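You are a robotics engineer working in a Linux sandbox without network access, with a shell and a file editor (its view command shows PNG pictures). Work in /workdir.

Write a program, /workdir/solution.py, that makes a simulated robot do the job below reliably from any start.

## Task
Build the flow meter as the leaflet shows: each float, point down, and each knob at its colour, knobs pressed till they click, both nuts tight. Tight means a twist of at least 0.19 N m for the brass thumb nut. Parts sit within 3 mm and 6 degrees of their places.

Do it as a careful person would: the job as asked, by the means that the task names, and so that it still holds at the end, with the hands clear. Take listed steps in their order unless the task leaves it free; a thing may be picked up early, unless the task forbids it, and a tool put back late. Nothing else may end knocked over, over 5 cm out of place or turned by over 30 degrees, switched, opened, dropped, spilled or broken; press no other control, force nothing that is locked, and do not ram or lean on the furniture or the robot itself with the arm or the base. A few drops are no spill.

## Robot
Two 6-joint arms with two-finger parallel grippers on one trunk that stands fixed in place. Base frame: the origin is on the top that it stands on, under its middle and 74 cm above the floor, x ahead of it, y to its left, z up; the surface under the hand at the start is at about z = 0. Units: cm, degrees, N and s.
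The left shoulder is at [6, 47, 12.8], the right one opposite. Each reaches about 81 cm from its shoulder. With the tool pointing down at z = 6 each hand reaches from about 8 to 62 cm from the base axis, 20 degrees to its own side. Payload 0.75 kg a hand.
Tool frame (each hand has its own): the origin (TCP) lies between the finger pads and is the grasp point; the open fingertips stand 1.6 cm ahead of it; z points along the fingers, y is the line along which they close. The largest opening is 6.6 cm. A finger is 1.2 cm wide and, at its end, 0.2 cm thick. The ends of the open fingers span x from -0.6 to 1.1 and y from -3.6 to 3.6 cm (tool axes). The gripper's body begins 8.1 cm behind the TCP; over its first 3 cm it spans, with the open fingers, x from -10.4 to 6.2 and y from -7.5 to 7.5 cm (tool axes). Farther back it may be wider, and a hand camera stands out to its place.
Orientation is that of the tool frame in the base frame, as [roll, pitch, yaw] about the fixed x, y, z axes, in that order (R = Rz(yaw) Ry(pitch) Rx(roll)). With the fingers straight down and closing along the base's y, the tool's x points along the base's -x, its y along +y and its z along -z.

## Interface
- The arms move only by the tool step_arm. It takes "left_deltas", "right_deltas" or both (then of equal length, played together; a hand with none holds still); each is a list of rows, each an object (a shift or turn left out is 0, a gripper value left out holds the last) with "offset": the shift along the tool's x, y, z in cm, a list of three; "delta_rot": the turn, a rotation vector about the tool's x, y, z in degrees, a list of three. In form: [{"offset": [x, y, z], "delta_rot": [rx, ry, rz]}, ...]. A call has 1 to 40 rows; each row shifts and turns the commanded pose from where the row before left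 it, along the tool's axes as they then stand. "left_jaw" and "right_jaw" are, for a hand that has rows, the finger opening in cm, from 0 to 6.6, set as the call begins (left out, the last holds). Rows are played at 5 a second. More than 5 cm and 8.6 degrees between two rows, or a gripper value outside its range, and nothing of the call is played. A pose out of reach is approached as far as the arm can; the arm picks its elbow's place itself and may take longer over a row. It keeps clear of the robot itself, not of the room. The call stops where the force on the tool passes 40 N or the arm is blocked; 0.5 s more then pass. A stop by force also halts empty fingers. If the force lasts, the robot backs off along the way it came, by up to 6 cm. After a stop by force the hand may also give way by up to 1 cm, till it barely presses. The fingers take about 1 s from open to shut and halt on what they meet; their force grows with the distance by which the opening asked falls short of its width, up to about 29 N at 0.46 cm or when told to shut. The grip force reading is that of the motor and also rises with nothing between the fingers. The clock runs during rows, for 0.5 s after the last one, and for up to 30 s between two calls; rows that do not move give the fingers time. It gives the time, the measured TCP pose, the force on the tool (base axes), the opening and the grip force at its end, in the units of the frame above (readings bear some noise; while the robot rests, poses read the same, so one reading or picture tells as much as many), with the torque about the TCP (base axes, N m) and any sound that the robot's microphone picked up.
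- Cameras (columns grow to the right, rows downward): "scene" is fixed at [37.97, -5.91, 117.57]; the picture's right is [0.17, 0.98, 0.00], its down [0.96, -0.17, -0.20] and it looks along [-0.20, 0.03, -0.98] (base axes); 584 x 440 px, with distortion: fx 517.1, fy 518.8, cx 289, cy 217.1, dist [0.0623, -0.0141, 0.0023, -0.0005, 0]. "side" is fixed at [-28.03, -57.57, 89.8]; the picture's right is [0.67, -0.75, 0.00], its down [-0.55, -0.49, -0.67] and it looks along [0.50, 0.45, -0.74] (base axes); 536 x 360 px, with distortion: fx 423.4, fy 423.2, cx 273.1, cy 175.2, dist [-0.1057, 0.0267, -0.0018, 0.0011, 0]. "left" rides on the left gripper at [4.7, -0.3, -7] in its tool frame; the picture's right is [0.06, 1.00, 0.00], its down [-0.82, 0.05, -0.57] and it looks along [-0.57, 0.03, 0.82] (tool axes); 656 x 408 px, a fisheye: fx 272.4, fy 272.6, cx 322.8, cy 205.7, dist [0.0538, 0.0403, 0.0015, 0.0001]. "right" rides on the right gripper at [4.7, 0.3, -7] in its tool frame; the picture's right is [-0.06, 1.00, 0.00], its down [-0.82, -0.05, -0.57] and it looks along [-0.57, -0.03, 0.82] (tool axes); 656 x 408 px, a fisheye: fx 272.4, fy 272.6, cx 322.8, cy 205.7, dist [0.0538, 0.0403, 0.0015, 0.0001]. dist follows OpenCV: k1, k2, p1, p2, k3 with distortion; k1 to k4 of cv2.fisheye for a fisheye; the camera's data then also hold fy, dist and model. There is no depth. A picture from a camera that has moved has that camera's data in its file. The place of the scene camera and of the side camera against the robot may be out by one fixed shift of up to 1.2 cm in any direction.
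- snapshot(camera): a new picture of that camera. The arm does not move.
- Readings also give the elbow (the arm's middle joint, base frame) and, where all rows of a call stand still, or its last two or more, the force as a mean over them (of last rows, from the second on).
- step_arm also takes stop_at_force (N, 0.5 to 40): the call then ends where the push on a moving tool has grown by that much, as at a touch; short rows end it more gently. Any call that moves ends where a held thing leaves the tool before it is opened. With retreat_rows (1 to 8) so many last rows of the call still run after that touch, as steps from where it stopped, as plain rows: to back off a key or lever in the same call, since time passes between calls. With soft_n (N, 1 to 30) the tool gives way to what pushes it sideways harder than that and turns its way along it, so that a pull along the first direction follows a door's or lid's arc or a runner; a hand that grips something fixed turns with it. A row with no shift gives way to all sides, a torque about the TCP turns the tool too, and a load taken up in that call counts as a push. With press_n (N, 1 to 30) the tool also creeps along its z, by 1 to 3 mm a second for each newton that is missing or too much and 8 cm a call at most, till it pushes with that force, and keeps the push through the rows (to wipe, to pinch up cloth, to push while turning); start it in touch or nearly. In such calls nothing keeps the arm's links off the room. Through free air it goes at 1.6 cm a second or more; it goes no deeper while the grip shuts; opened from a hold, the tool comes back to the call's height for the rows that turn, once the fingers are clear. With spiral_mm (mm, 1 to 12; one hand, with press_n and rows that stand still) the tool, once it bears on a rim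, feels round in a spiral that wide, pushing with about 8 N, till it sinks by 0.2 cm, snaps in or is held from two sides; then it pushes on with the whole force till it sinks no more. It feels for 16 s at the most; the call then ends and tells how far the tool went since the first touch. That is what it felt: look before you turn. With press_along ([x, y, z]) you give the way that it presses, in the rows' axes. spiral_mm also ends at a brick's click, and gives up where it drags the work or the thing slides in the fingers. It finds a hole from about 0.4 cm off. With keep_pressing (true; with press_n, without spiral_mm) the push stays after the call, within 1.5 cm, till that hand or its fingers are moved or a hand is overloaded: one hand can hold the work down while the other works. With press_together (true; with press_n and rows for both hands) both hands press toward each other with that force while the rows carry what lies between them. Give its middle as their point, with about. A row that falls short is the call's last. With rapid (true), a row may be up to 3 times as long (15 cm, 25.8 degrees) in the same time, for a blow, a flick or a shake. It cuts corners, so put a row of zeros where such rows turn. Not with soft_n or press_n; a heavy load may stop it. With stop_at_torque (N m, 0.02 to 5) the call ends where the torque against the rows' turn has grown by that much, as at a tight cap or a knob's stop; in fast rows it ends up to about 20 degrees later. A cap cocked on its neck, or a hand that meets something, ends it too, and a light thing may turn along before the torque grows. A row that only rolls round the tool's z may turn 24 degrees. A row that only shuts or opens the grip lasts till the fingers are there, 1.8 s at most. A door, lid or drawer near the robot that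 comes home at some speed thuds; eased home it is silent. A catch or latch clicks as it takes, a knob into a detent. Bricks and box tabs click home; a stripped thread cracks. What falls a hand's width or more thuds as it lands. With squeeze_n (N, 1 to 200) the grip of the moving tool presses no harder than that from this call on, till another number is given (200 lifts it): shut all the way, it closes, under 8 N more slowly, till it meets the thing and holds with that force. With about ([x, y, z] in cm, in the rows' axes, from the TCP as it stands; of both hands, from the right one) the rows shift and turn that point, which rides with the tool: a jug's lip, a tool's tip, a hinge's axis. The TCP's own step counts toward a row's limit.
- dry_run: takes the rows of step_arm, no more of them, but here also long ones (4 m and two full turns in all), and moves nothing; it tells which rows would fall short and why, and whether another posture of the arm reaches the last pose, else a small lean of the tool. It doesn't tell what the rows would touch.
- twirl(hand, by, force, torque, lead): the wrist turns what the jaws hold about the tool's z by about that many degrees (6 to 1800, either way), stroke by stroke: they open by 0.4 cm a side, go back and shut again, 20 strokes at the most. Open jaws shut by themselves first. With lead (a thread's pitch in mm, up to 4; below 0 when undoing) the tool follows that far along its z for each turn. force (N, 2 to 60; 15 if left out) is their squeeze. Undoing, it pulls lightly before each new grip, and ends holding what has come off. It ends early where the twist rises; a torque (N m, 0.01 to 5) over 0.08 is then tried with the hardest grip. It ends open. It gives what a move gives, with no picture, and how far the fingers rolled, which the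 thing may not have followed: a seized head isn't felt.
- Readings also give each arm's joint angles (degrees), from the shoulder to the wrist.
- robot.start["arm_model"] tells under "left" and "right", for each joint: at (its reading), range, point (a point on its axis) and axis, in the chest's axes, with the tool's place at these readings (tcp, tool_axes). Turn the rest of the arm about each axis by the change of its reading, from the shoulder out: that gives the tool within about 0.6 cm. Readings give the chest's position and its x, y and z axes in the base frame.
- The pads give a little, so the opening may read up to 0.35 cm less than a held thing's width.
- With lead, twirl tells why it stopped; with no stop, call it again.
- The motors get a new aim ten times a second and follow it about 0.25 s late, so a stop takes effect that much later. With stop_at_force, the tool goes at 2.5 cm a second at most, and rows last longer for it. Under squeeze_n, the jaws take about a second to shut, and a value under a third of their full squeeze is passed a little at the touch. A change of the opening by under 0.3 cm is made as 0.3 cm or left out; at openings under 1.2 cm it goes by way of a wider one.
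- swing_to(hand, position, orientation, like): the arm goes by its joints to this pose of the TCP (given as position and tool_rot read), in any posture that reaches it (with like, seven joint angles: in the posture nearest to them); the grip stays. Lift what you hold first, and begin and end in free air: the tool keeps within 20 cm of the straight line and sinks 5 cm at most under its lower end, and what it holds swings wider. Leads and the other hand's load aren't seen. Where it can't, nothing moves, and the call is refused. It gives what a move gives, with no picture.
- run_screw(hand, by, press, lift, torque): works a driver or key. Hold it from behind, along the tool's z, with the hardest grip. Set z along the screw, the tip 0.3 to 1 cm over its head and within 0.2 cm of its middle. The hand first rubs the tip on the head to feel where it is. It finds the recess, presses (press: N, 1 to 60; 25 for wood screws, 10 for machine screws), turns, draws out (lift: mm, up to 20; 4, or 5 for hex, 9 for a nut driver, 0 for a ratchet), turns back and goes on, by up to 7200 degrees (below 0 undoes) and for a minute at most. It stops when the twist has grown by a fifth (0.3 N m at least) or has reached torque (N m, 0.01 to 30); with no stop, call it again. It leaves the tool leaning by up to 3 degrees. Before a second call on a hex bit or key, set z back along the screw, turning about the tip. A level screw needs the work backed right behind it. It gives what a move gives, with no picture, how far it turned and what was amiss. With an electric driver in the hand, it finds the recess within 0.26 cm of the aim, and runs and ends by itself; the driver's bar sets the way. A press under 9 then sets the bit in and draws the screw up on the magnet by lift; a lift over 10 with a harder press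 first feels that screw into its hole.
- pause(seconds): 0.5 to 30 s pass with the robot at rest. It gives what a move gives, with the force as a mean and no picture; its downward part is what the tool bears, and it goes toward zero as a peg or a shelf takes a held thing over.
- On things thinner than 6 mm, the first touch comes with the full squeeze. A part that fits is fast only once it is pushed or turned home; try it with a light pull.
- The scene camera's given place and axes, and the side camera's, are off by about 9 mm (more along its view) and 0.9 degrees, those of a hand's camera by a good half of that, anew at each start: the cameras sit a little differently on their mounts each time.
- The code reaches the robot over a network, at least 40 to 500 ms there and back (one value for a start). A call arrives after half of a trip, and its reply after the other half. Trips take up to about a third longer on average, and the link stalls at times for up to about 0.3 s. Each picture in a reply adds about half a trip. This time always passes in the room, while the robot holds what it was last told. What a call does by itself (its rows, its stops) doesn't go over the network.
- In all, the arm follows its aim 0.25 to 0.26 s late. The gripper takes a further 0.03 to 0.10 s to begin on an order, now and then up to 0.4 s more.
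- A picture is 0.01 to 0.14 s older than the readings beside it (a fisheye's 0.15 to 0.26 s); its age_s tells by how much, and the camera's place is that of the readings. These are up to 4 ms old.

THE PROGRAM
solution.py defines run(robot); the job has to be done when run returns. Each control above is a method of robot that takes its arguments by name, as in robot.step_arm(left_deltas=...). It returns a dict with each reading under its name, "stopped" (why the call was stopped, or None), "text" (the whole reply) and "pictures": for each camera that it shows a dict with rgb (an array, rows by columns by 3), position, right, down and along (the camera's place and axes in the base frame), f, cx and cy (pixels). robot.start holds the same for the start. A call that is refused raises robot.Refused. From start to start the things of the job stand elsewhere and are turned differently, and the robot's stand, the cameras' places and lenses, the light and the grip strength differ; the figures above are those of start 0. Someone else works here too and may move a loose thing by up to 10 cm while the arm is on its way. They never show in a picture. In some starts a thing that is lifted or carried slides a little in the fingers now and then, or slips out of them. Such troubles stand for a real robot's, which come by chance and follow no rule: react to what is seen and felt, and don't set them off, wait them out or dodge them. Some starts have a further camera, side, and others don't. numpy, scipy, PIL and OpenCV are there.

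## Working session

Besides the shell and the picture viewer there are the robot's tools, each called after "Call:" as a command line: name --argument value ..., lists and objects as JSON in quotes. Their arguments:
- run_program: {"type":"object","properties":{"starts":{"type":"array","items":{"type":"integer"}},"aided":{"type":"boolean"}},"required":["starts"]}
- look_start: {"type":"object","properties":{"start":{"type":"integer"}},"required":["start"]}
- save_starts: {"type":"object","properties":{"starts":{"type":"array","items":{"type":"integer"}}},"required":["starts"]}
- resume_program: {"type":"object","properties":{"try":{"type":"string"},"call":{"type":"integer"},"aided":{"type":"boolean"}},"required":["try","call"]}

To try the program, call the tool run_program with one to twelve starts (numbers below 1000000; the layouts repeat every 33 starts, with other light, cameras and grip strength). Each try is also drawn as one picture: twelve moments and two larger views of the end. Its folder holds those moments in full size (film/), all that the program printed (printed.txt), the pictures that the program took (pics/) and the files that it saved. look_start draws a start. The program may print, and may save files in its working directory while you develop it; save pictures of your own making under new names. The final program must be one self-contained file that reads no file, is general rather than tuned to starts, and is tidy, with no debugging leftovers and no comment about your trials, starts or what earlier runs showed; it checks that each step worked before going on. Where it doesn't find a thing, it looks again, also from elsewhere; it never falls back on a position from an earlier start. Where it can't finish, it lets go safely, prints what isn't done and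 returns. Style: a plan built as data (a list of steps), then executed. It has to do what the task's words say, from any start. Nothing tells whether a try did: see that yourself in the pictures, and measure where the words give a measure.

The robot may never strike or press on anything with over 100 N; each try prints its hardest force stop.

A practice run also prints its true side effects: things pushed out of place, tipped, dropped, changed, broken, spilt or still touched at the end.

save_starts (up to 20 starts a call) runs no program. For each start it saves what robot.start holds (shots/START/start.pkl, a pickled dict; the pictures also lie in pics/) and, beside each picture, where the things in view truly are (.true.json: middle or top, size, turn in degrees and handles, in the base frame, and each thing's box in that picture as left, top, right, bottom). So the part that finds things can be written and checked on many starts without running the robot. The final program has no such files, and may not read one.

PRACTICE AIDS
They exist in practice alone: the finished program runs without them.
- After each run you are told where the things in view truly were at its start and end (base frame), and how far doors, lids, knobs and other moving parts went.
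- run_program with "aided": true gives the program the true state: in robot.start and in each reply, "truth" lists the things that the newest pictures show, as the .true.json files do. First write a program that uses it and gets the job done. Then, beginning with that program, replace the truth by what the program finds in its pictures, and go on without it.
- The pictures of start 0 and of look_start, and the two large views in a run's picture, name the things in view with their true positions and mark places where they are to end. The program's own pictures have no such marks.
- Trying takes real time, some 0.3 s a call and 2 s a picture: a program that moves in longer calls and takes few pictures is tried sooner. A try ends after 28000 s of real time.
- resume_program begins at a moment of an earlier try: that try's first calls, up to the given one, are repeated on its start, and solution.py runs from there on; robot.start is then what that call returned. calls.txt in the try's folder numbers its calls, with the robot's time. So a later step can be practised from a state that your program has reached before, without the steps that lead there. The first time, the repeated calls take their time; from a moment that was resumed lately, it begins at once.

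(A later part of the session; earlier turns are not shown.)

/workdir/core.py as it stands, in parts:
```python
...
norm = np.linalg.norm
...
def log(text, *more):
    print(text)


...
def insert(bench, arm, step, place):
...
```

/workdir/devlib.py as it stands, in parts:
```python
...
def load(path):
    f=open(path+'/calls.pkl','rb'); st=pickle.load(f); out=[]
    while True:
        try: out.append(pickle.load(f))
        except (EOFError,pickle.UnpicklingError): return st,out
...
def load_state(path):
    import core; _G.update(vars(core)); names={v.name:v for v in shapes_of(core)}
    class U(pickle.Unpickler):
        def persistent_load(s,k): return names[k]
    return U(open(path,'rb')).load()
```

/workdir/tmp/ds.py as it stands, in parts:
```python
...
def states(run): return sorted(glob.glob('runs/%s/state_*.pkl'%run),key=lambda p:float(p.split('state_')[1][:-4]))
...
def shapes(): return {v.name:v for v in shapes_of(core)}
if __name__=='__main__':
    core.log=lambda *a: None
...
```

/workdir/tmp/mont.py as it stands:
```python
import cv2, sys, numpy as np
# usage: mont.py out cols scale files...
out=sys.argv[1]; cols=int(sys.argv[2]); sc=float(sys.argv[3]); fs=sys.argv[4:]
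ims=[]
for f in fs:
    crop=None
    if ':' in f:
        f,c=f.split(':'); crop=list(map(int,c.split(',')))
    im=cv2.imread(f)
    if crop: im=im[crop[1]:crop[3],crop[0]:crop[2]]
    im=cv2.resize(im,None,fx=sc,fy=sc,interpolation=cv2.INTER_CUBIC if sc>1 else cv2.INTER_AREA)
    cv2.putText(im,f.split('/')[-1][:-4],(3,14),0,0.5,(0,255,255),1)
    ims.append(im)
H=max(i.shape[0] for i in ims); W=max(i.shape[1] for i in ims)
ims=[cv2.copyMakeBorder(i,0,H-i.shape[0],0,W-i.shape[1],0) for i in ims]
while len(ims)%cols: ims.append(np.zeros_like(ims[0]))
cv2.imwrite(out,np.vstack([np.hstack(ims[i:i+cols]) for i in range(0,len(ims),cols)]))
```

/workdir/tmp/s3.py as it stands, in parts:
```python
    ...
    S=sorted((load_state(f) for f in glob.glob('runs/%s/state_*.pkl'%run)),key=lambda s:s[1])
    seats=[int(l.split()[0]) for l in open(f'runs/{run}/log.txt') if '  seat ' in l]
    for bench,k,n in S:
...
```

Call:
run_program --starts '[0,7,12,16]' --aided true

```text
start 0: the program ran to its end; ended at 960 s after 532 calls; force stops 0; side effects: none; picture: runs/031_start0/film.png
truly, at the start (base frame, cm): flow tube middle [42.6, 31.1, 5.1], turned -87.0 degrees; red float middle [37.0, 25.4, 2.6], turned -87.0 degrees; outlet stopper middle [44.4, -9.7, 2.3], turned -124.0 degrees; flow tube middle [42.8, 25.6, 5.1], turned -87.0 degrees; yellow float middle [29.6, 16.3, 1.1], turned 28.0 degrees; outlet stopper middle [38.6, 0.1, 2.3], turned 101.0 degrees; flow tube middle [43.1, 20.1, 5.1], turned -87.0 degrees; blue float middle [28.8, 37.0, 1.1], turned -122.0 degrees; outlet stopper middle [23.2, -2.4, 2.3], turned 104.0 degrees; spacer sleeve middle [41.0, -19.9, 4.9], turned -109.0 degrees; spacer sleeve middle [35.4, -36.6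, 4.9], turned -109.0 degrees; backing plate middle [41.8, -29.5, 5.3], turned -109.0 degrees; head bar middle [9.6, -15.2, 0.8], turned 134.0 degrees; red valve knob middle [10.0, 13.8, 0.9], turned 45.0 degrees; yellow valve knob middle [37.6, 42.5, 0.9], turned -62.0 degrees; blue valve knob middle [20.6, 31.7, 0.9], turned 165.0 degrees
truly, at the end (base frame, cm): flow tube middle [41.1, 27.8, 3.2], turned -169.0 degrees; red float middle [49.2, 14.7, 0.6], turned -149.0 degrees; outlet stopper middle [38.6, -12.8, 1.0], turned -46.0 degrees; flow tube middle [38.1, 11.4, 4.5], turned -97.0 degrees; yellow float middle [30.7, 18.0, 0.6], turned -8.0 degrees; outlet stopper middle [37.1, -1.8, 1.2], turned 175.0 degrees; flow tube middle [42.6, 20.4, 5.1], turned -87.0 degrees; blue float middle [37.9, 19.0, 3.3], turned -141.0 degrees; outlet stopper middle [23.1, -2.9, 2.3], turned 116.0 degrees; spacer sleeve middle [45.5, -8.7, 0.7], turned 35.0 degrees; spacer sleeve middle [38.1, -23.7, 6.5], turned -56.0 degrees; backing plate middle [42.4, -22.3, 6.9], turned -103.0 degrees; head bar middle [14.8, -8.2, 0.8], turned 132.0 degrees; red valve knob middle [10.1, 13.9, 0.9], turned 45.0 degrees; yellow valve knob middle [35.8, 45.6, 0.9], turned -73.0 degrees; blue valve knob middle [24.4, 29.3, 0.9], turned -141.0 degrees

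start 7: the program ran to its end; ended at 981 s after 547 calls; force stops 1, the hardest at 42 N; side effects: none; picture: runs/031_start7/film.png
truly, at the start (base frame, cm): flow tube middle [41.3, 38.5, 5.1], turned -81.0 degrees; red float middle [36.4, 32.1, 2.6], turned -81.0 degrees; outlet stopper middle [24.0, 7.9, 2.3], turned 1.0 degrees; flow tube middle [42.2, 33.0, 5.1], turned -81.0 degrees; yellow float middle [23.2, 25.8, 1.1], turned 9.0 degrees; outlet stopper middle [13.8, -3.9, 2.3], turned 116.0 degrees; flow tube middle [43.0, 27.6, 5.1], turned -81.0 degrees; blue float middle [26.0, 42.3, 1.1], turned 28.0 degrees; outlet stopper middle [23.7, -1.1, 2.3], turned 51.0 degrees; spacer sleeve middle [33.4, -10.7, 4.9], turned -77.0 degrees; spacer sleeve middle [37.3, -27.8, 4.9], turned -77.0 degrees; backing plate middle [39.1, -18.4, 5.3], turned -77.0 degrees; head bar middle [6.8, -13.9, 0.8], turned 4.0 degrees; red valve knob middle [21.8, 16.8, 0.9], turned -138.0 degrees; yellow valve knob middle [29.8, 35.1, 0.9], turned -15.0 degrees; blue valve knob middle [18.1, 30.3, 0.9], turned 137.0 degrees
truly, at the end (base frame, cm): flow tube middle [41.5, 34.6, 6.7], turned -90.0 degrees; red float middle [16.5, 19.0, 0.6], turned -52.0 degrees; outlet stopper middle [20.8, 4.2, 1.0], turned -58.0 degrees; flow tube middle [49.0, -13.5, 1.0], turned -82.0 degrees; yellow float middle [30.5, 33.3, 0.6], turned 87.0 degrees; outlet stopper middle [11.6, 2.4, 1.2], turned -158.0 degrees; flow tube middle [40.1, 12.5, 1.0], turned -90.0 degrees; blue float middle [25.5, 42.1, 0.6], turned -49.0 degrees; outlet stopper middle [8.4, 5.9, 1.0], turned 124.0 degrees; spacer sleeve middle [33.4, -10.6, 4.9], turned -78.0 degrees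; spacer sleeve middle [50.5, -19.0, 0.6], turned -176.0 degrees; backing plate middle [39.3, -18.2, 5.3], turned -77.0 degrees; head bar middle [6.7, -15.0, 0.8], turned 4.0 degrees; red valve knob middle [21.8, 16.9, 0.9], turned -138.0 degrees; yellow valve knob middle [29.0, 35.5, 0.9], turned -22.0 degrees; blue valve knob middle [1.6, -5.7, 1.0], turned 62.0 degrees

start 12: the program ran to its end; ended at 982 s after 540 calls; force stops 0; side effects: none; picture: runs/031_start12/film.png
truly, at the start (base frame, cm): flow tube middle [41.1, 35.7, 5.1], turned -107.0 degrees; red float middle [23.5, 39.0, 1.1], turned -144.0 degrees; outlet stopper middle [17.4, 6.8, 2.3], turned 65.0 degrees; flow tube middle [39.4, 30.5, 5.1], turned -107.0 degrees; yellow float middle [26.1, 34.4, 1.1], turned 146.0 degrees; outlet stopper middle [27.6, -21.6, 2.3], turned 19.0 degrees; flow tube middle [37.8, 25.2, 5.1], turned -107.0 degrees; blue float middle [24.1, 42.3, 1.1], turned 36.0 degrees; outlet stopper middle [25.9, -33.9, 2.3], turned 162.0 degrees; spacer sleeve middle [38.9, -7.8, 4.9], turned -84.0 degrees; spacer sleeve middle [40.6, -25.4, 4.9], turned -84.0 degrees; backing plate middle [43.5, -16.2, 5.3], turned -84.0 degrees; head bar middle [17.0, -20.6, 0.8], turned -68.0 degrees; red valve knob middle [11.9, 22.9, 0.9], turned -72.0 degrees; yellow valve knob middle [17.8, 35.6, 0.9], turned 130.0 degrees; blue valve knob middle [10.1, 34.1, 0.9], turned -84.0 degrees
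truly, at the end (base frame, cm): flow tube middle [39.6, 27.9, 6.7], turned -120.0 degrees; red float middle [25.5, 41.3, 0.6], turned 134.0 degrees; outlet stopper middle [16.2, 5.8, 2.3], turned 100.0 degrees; flow tube middle [39.2, 30.6, 5.1], turned -108.0 degrees; yellow float middle [25.3, 23.2, 0.6], turned -122.0 degrees; outlet stopper middle [27.6, -21.8, 2.3], turned 19.0 degrees; flow tube middle [41.8, 16.5, 1.0], turned -89.0 degrees; blue float middle [27.6, 36.8, 0.6], turned -17.0 degrees; outlet stopper middle [25.2, -32.9, 2.3], turned 167.0 degrees; spacer sleeve middle [38.0, -4.2, 2.0], turned 53.0 degrees; spacer sleeve middle [41.0, -17.2, 6.5], turned -42.0 degrees; backing plate middle [43.4, -16.2, 6.1], turned -85.0 degrees; head bar middle [24.0, -4.7, 0.8], turned -47.0 degrees; red valve knob middle [9.2, 15.6, 0.9], turned -64.0 degrees; yellow valve knob middle [24.3, 26.2, 0.9], turned 122.0 degrees; blue valve knob middle [-6.4, -3.1, 1.0], turned 43.0 degrees

start 16: the program ran to its end; ended at 986 s after 571 calls; force stops 0; side effects: none; picture: runs/031_start16/film.png
truly, at the start (base frame, cm): flow tube middle [36.4, 37.2, 5.1], turned -111.0 degrees; red float middle [28.5, 40.3, 1.1], turned -171.0 degrees; outlet stopper middle [38.7, -17.0, 2.3], turned 30.0 degrees; flow tube middle [34.4, 32.1, 5.1], turned -111.0 degrees; yellow float middle [36.1, 27.4, 1.1], turned 23.0 degrees; outlet stopper middle [8.6, -3.8, 2.3], turned 10.0 degrees; flow tube middle [32.4, 27.0, 5.1], turned -111.0 degrees; blue float middle [21.2, 50.5, 1.1], turned 66.0 degrees; outlet stopper middle [39.1, 9.4, 2.3], turned 125.0 degrees; spacer sleeve middle [30.0, -8.2, 4.9], turned -90.0 degrees; spacer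 sleeve middle [30.0, -25.8, 4.9], turned -90.0 degrees; backing plate middle [33.8, -17.0, 5.3], turned -90.0 degrees; head bar middle [13.4, -12.3, 0.8], turned 172.0 degrees; red valve knob middle [16.8, 14.1, 0.9], turned 82.0 degrees; yellow valve knob middle [18.4, 43.3, 0.9], turned -93.0 degrees; blue valve knob middle [10.0, 34.3, 0.9], turned -23.0 degrees
truly, at the end (base frame, cm): flow tube middle [36.0, 37.5, 5.1], turned -111.0 degrees; red float middle [28.5, 20.8, 1.7], turned 148.0 degrees; outlet stopper middle [38.6, -16.9, 2.3], turned 36.0 degrees; flow tube middle [35.2, 15.4, 1.0], turned -65.0 degrees; yellow float middle [38.1, 27.1, 0.6], turned 80.0 degrees; outlet stopper middle [8.7, -3.6, 2.3], turned 12.0 degrees; flow tube middle [25.6, 25.2, 1.0], turned -126.0 degrees; blue float middle [35.8, 18.6, 1.1], turned 39.0 degrees; outlet stopper middle [42.8, 5.2, 1.1], turned -23.0 degrees; spacer sleeve middle [28.6, -4.8, 0.6], turned -104.0 degrees; spacer sleeve middle [29.2, -25.2, 5.7], turned -91.0 degrees; backing plate middle [37.8, 2.2, 1.4], turned -108.0 degrees; head bar middle [13.4, -12.3, 0.8], turned 168.0 degrees; red valve knob middle [18.4, 14.3, 0.9], turned 117.0 degrees; yellow valve knob middle [18.1, 43.4, 0.9], turned -93.0 degrees; blue valve knob middle [10.0, 34.3, 0.9], turned -23.0 degrees
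```

```bash
cd /workdir && cat > tmp/dr.py <<'E'
from ds import *
def final_truth(run):
    st,calls=load('runs/'+run); n0=load_state(states(run)[-1])[2]; T=[]
    for n,kw,r in calls[n0-1:]:
        if isinstance(r,str): continue
        for t in r.get('truth') or []:
            if 'holder' not in t['name'] and not any(u['name']==t['name'] and norm(np.subtract(u['centre'],t['centre']))<1.5 for u in T): T.append(t)
    return T
if __name__=='__main__':
  for run in sys.argv[1:]:
    print(run); T=final_truth(run)
    if run.endswith('t0'): print(T[0])
    print('; '.join('%s %s t%s'%(t['name'].replace('valve ','').replace('outlet ','').replace('flow ','').replace('spacer ',''),','.join('%.0f'%c for c in t['centre'][:2])+',%.1f'%t['centre'][2],t.get('tilt')) for t in sorted(T,key=lambda t:t['name'].split()[-1])))
    print(' | '.join(' '.join(l.split()[2:]).replace('DROP ','').replace('[ ','[').replace("heard: ","") for l in open(f'runs/{run}/log.txt') if 'DROP' in l or 'TROUB' in l))
E
python3 tmp/dr.py 031_start{0,7,12,16} | sed -E 's/([0-9]+)\.[0-9]*([] ])/\1\2/g'; cd runs; python3 ../tmp/mont.py ../tmp/o.png 2 1.9 $(for s in 0 7 12 16; do echo $(ls 031_start$s/pics/*scene.png | tail -1):60,20,560,300; done)
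```

```text
031_start0
{'name': 'flow tube', 'centre': [41.1, 27.8, 3], 'size': [2.0, 2.0, 9], 'yaw': -169.0, 'tilt': 90, 'foot_top_z': [2.0, 4]}
head bar 15,-8,0 t0; red float 49,15,0 t90; yellow float 31,18,0 t90; blue float 38,19,3 t0; red knob 10,14,0 t0; yellow knob 36,46,0 t0; blue knob 24,29,0 t180; backing plate 42,-22,6 t0; sleeve 46,-9,0 t90; sleeve 38,-24,6 t0; stopper 39,-13,1 t106; stopper 37,-2,1 t90; stopper 23,-3,2 t0; tube 41,28,3 t90; tube 38,11,4 t0; tube 43,20,5 t0
red knob at [10 13 4] [] | yellow knob at [40 38 8] [] | blue knob at [26 23 12] ['thud'] | sleeve at [40 -1 17] ['thud'] | sleeve at [38 -23 16] [] | tube at [38 11 21] ['thud'] | tube at [43 21 17] ['thud'] | tube at [43 20 7] [] | red float at [35 9 20] ['thud'] | yellow float at [31 13 12] ['thud'] | blue float at [38 18 13] ['thud'] | TROUBLE the stopper is not where it was | TROUBLE the stopper is not where it was | stopper at [23 -2 5] [] | backing plate at [43 -20 11] [] | head bar at [14 -8 16] ['thud'] | nut at [47 -14 16] ['thud'] | nut at [22 -52 4] []
031_start7
head bar 7,-15,0 t0; red float 16,19,0 t90; yellow float 30,33,0 t90; blue float 26,42,0 t90; red knob 22,17,0 t0; yellow knob 29,36,0 t0; blue knob 2,-6,1 t90; backing plate 39,-18,5 t5; sleeve 33,-11,4 t0; sleeve 50,-19,0 t90; stopper 21,4,1 t106; stopper 12,2,1 t90; stopper 8,6,1 t106; tube 42,35,6 t0; tube 49,-14,1 t90; tube 40,12,1 t90
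red knob at [22 16 5] [] | yellow knob at [30 34 5] [] | blue knob at [25 15 8] [] | sleeve at [33 -11 9] [] | sleeve at [38 -16 20] ['thud'] | tube at [38 21 22] ['thud'] | tube at [35 12 10] [] | tube at [42 34 10] [] | red float at [34 18 19] ['thud'] | yellow float at [29 16 14] ['thud'] | blue float at [26 42 4] [] | stopper at [14 -3 7] [] | stopper at [29 5 13 ] [] | stopper at [24 7 6 ] [] | TROUBLE the right arm stopped: stopped in row 3 (right hand): the force on the tool passed its limit at 42 N (the readings are from after the stop); the commanded pose is now the measured one | TROUBLE the head bar is not where it was | nut at [6 -26 4] [] | nut at [30 -21 13] ['thud']
031_start12
head bar 24,-5,0 t0; red float 26,41,0 t90; yellow float 25,23,0 t90; blue float 28,37,0 t90; red knob 9,16,0 t0; yellow knob 24,26,0 t0; blue knob -6,-3,1 t90; backing plate 43,-16,6 t7; sleeve 38,-4,2 t110; sleeve 41,-17,6 t0; stopper 16,6,2 t0; stopper 28,-22,2 t0; stopper 25,-33,2 t0; tube 40,28,6 t0; tube 39,31,5 t0; tube 42,16,1 t90
TROUBLE the red knob is not where it was | yellow knob at [23 25 12] ['thud'] | blue knob at [23 8 8] [] | sleeve at [38 -8 9] [] | sleeve at [40 -17 16] ['thud'] | tube at [39 27 19] ['thud'] | tube at [34 14 11] [] | tube at [38 30 7] [] | red float at [23 38 4] [] | yellow float at [31 23 20] ['thud'] | blue float at [27 38 9] [] | TROUBLE the stopper is not where it was | stopper at [26 -21 5] [] | stopper at [24 -33 5] [] | backing plate at [42 -16 8] [] | head bar at [24 -4 14] ['thud'] | nut at [31 -39 4] [] | nut at [19 -43 3] []
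031_start16
head bar 13,-12,0 t0; red float 28,21,1 t180; yellow float 38,27,0 t90; blue float 36,19,1 t180; red knob 18,14,0 t180; yellow knob 18,43,0 t0; blue knob 10,34,0 t0; backing plate 38,2,1 t75; sleeve 29,-5,0 t90; sleeve 29,-25,5 t14; stopper 39,-17,2 t0; stopper 9,-4,2 t0; stopper 43,5,1 t90; tube 36,38,5 t0; tube 35,15,1 t90; tube 26,25,1 t90
red knob at [20 13 8] [] | yellow knob at [18 43 4] [] | TROUBLE no hand can take the blue knob to its place | sleeve at [30 -8 7] [] | sleeve at [29 -26 9] [] | tube at [29 17 23] ['thud'] | tube at [36 36 7 ] [] | tube at [30 9 10] [] | red float at [31 22 21] ['thud'] | yellow float at [36 27 5] [] | blue float at [35 20 14] ['thud'] | TROUBLE the stopper is not where it was | stopper at [8 -3 6] [] | stopper at [38 -17 6] [] | backing plate at [31 7 11] [] | head bar at [13 -12 4] [] | nut at [16 -14 5] [] | nut at [37 -24 10] ['thud']
```

View /workdir/tmp/o.png

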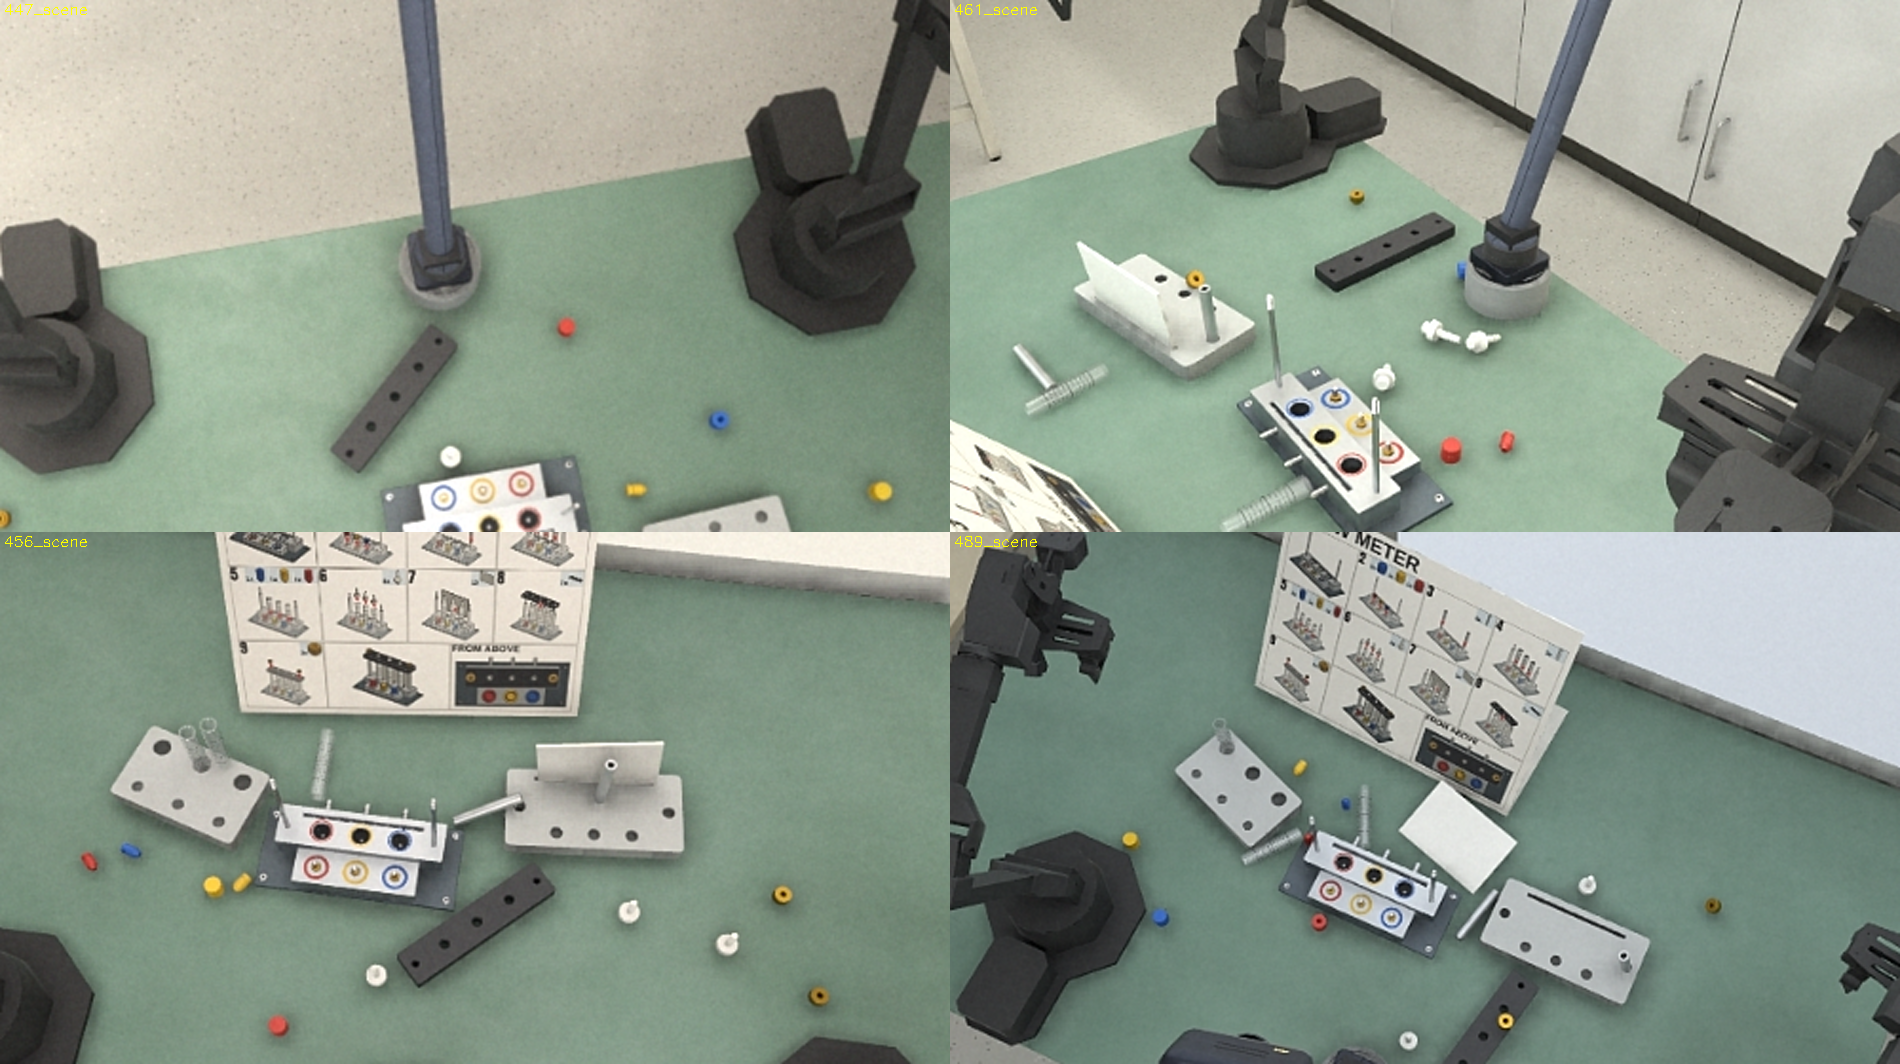

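```bash
cd /workdir && grep -n "knob" runs/031_start16/log.txt | grep -v "load\|  red\|  yellow" | cut -c1-170; grep "blue knob" runs/031_start12/log.txt | head -3 | cut -c1-170; python3 - <<'E'
import sys; sys.path.insert(0,'tmp')
from dv import *
st,calls=load('runs/031_start16')
D=[(i+1,kw,r) for i,(n,kw,r) in enumerate(calls) if n=='dry_run']
print([d[0] for d in D][:40])
for i,kw,r in D[2:5]+D[30:32]: print(i,list(kw),r['text'][:400].replace('\n',' / '))
E
```

```text
2: 106   230 stock red knob loose [17.01 13.9   0.87] tilt 1 | err [-0.01  0.09 -0.03] tilt 1/0
3: 106   230 stock yellow knob loose [18.81 43.05  1.08] tilt 0 | err [0.19 0.05 0.18] tilt 0/0
4: 106   230 stock blue knob loose [10.34 34.16  1.07] tilt 0 | err [0.12 0.16 0.17] tilt 0/0
18: 122   263 DROP red knob at [20.21 13.84  8.31] []
24: 154   292 DROP yellow knob at [18.8  43.2   4.93] []
25: 175   294 TROUBLE no hand can take the blue knob to its place
 106   246 stock blue knob loose [ 9.61 34.08  1.07] tilt 0 | err [0.22 0.15 0.17] tilt 0/0
 134   294   blue knob 0.96/42 [ 0.12 -0.   -0.02 -0.03 -0.04  0.  ] | err [0.25 0.03 0.14] tilt 0/0
 138   299   blue knob 0.87/38 [ 0.07  0.02 -0.01 -0.02 -0.01  0.  ] | err [ 0.28 -0.04  0.13] tilt 0/0
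[108, 124, 125, 126, 127, 128, 129, 130, 131, 132, 133, 134, 135, 136, 137, 138, 156, 157, 158, 159, 160, 161, 162, 163, 164, 165, 166, 167, 168, 169, 170, 171, 172, 173, 174, 175, 180, 199, 217, 236]
125 ['left_deltas'] left hand would fall short: row 2 (row 2: the arm would meet the robot's body; short by 4.8 cm and 0.0 degrees; no clear posture reaches the last pose from here; it does with the tool turned by [-3.0, 15.0, 1.0] degrees about the base axes)
126 ['left_deltas'] left hand would fall short: row 2 (row 2: the arm would meet the robot's body; short by 1.1 cm and 0.0 degrees; no clear posture reaches the last pose from here; it does with the tool turned by [-10.0, 11.0, 1.0] degrees about the base axes)
127 ['left_deltas'] left hand would fall short: row 1, 2 (row 1: the arm would meet the robot's body; short by 0.6 cm and 1.0 degrees; no clear posture reaches the last pose from here; it does with the tool turned by [1.0, 30.0, 3.0] degrees about the base axes)
170 ['left_deltas'] left hand would fall short: row 1, 2 (row 1: the arm would meet the robot's body; short by 11.2 cm and 70.0 degrees; no clear posture reaches the last pose from here; it does with the tool turned by [15.0, 3.0, 1.0] degrees about the base axes)
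171 ['left_deltas'] left hand would fall short: row 1, 2 (row 1: the arm would meet the robot's body; short by 12.0 cm and 116.0 degrees; no clear posture reaches the last pose from here; it does with the tool turned by [15.0, -1.0, 1.0] degrees about the base axes)
```

```bash
cd /workdir && ls && wc -l src/*.py
```

```text
__pycache__
build.py
core.py
devlib.py
lib0.py
lib1.py
pics
runs
shots
solution.py
src
start0
tmp
   113 src/10_geometry.py
   195 src/20_arm.py
    91 src/25_view.py
   152 src/30_space.py
   163 src/35_shapes.py
    61 src/40_models.py
   130 src/45_fit.py
   145 src/50_search.py
    67 src/52_finder.py
    73 src/55_calibration.py
    77 src/60_bench.py
   135 src/65_survey.py
   134 src/70_grips.py
   411 src/80_skills.py
    54 src/90_plan.py
   145 src/95_run.py
  2146 total
```

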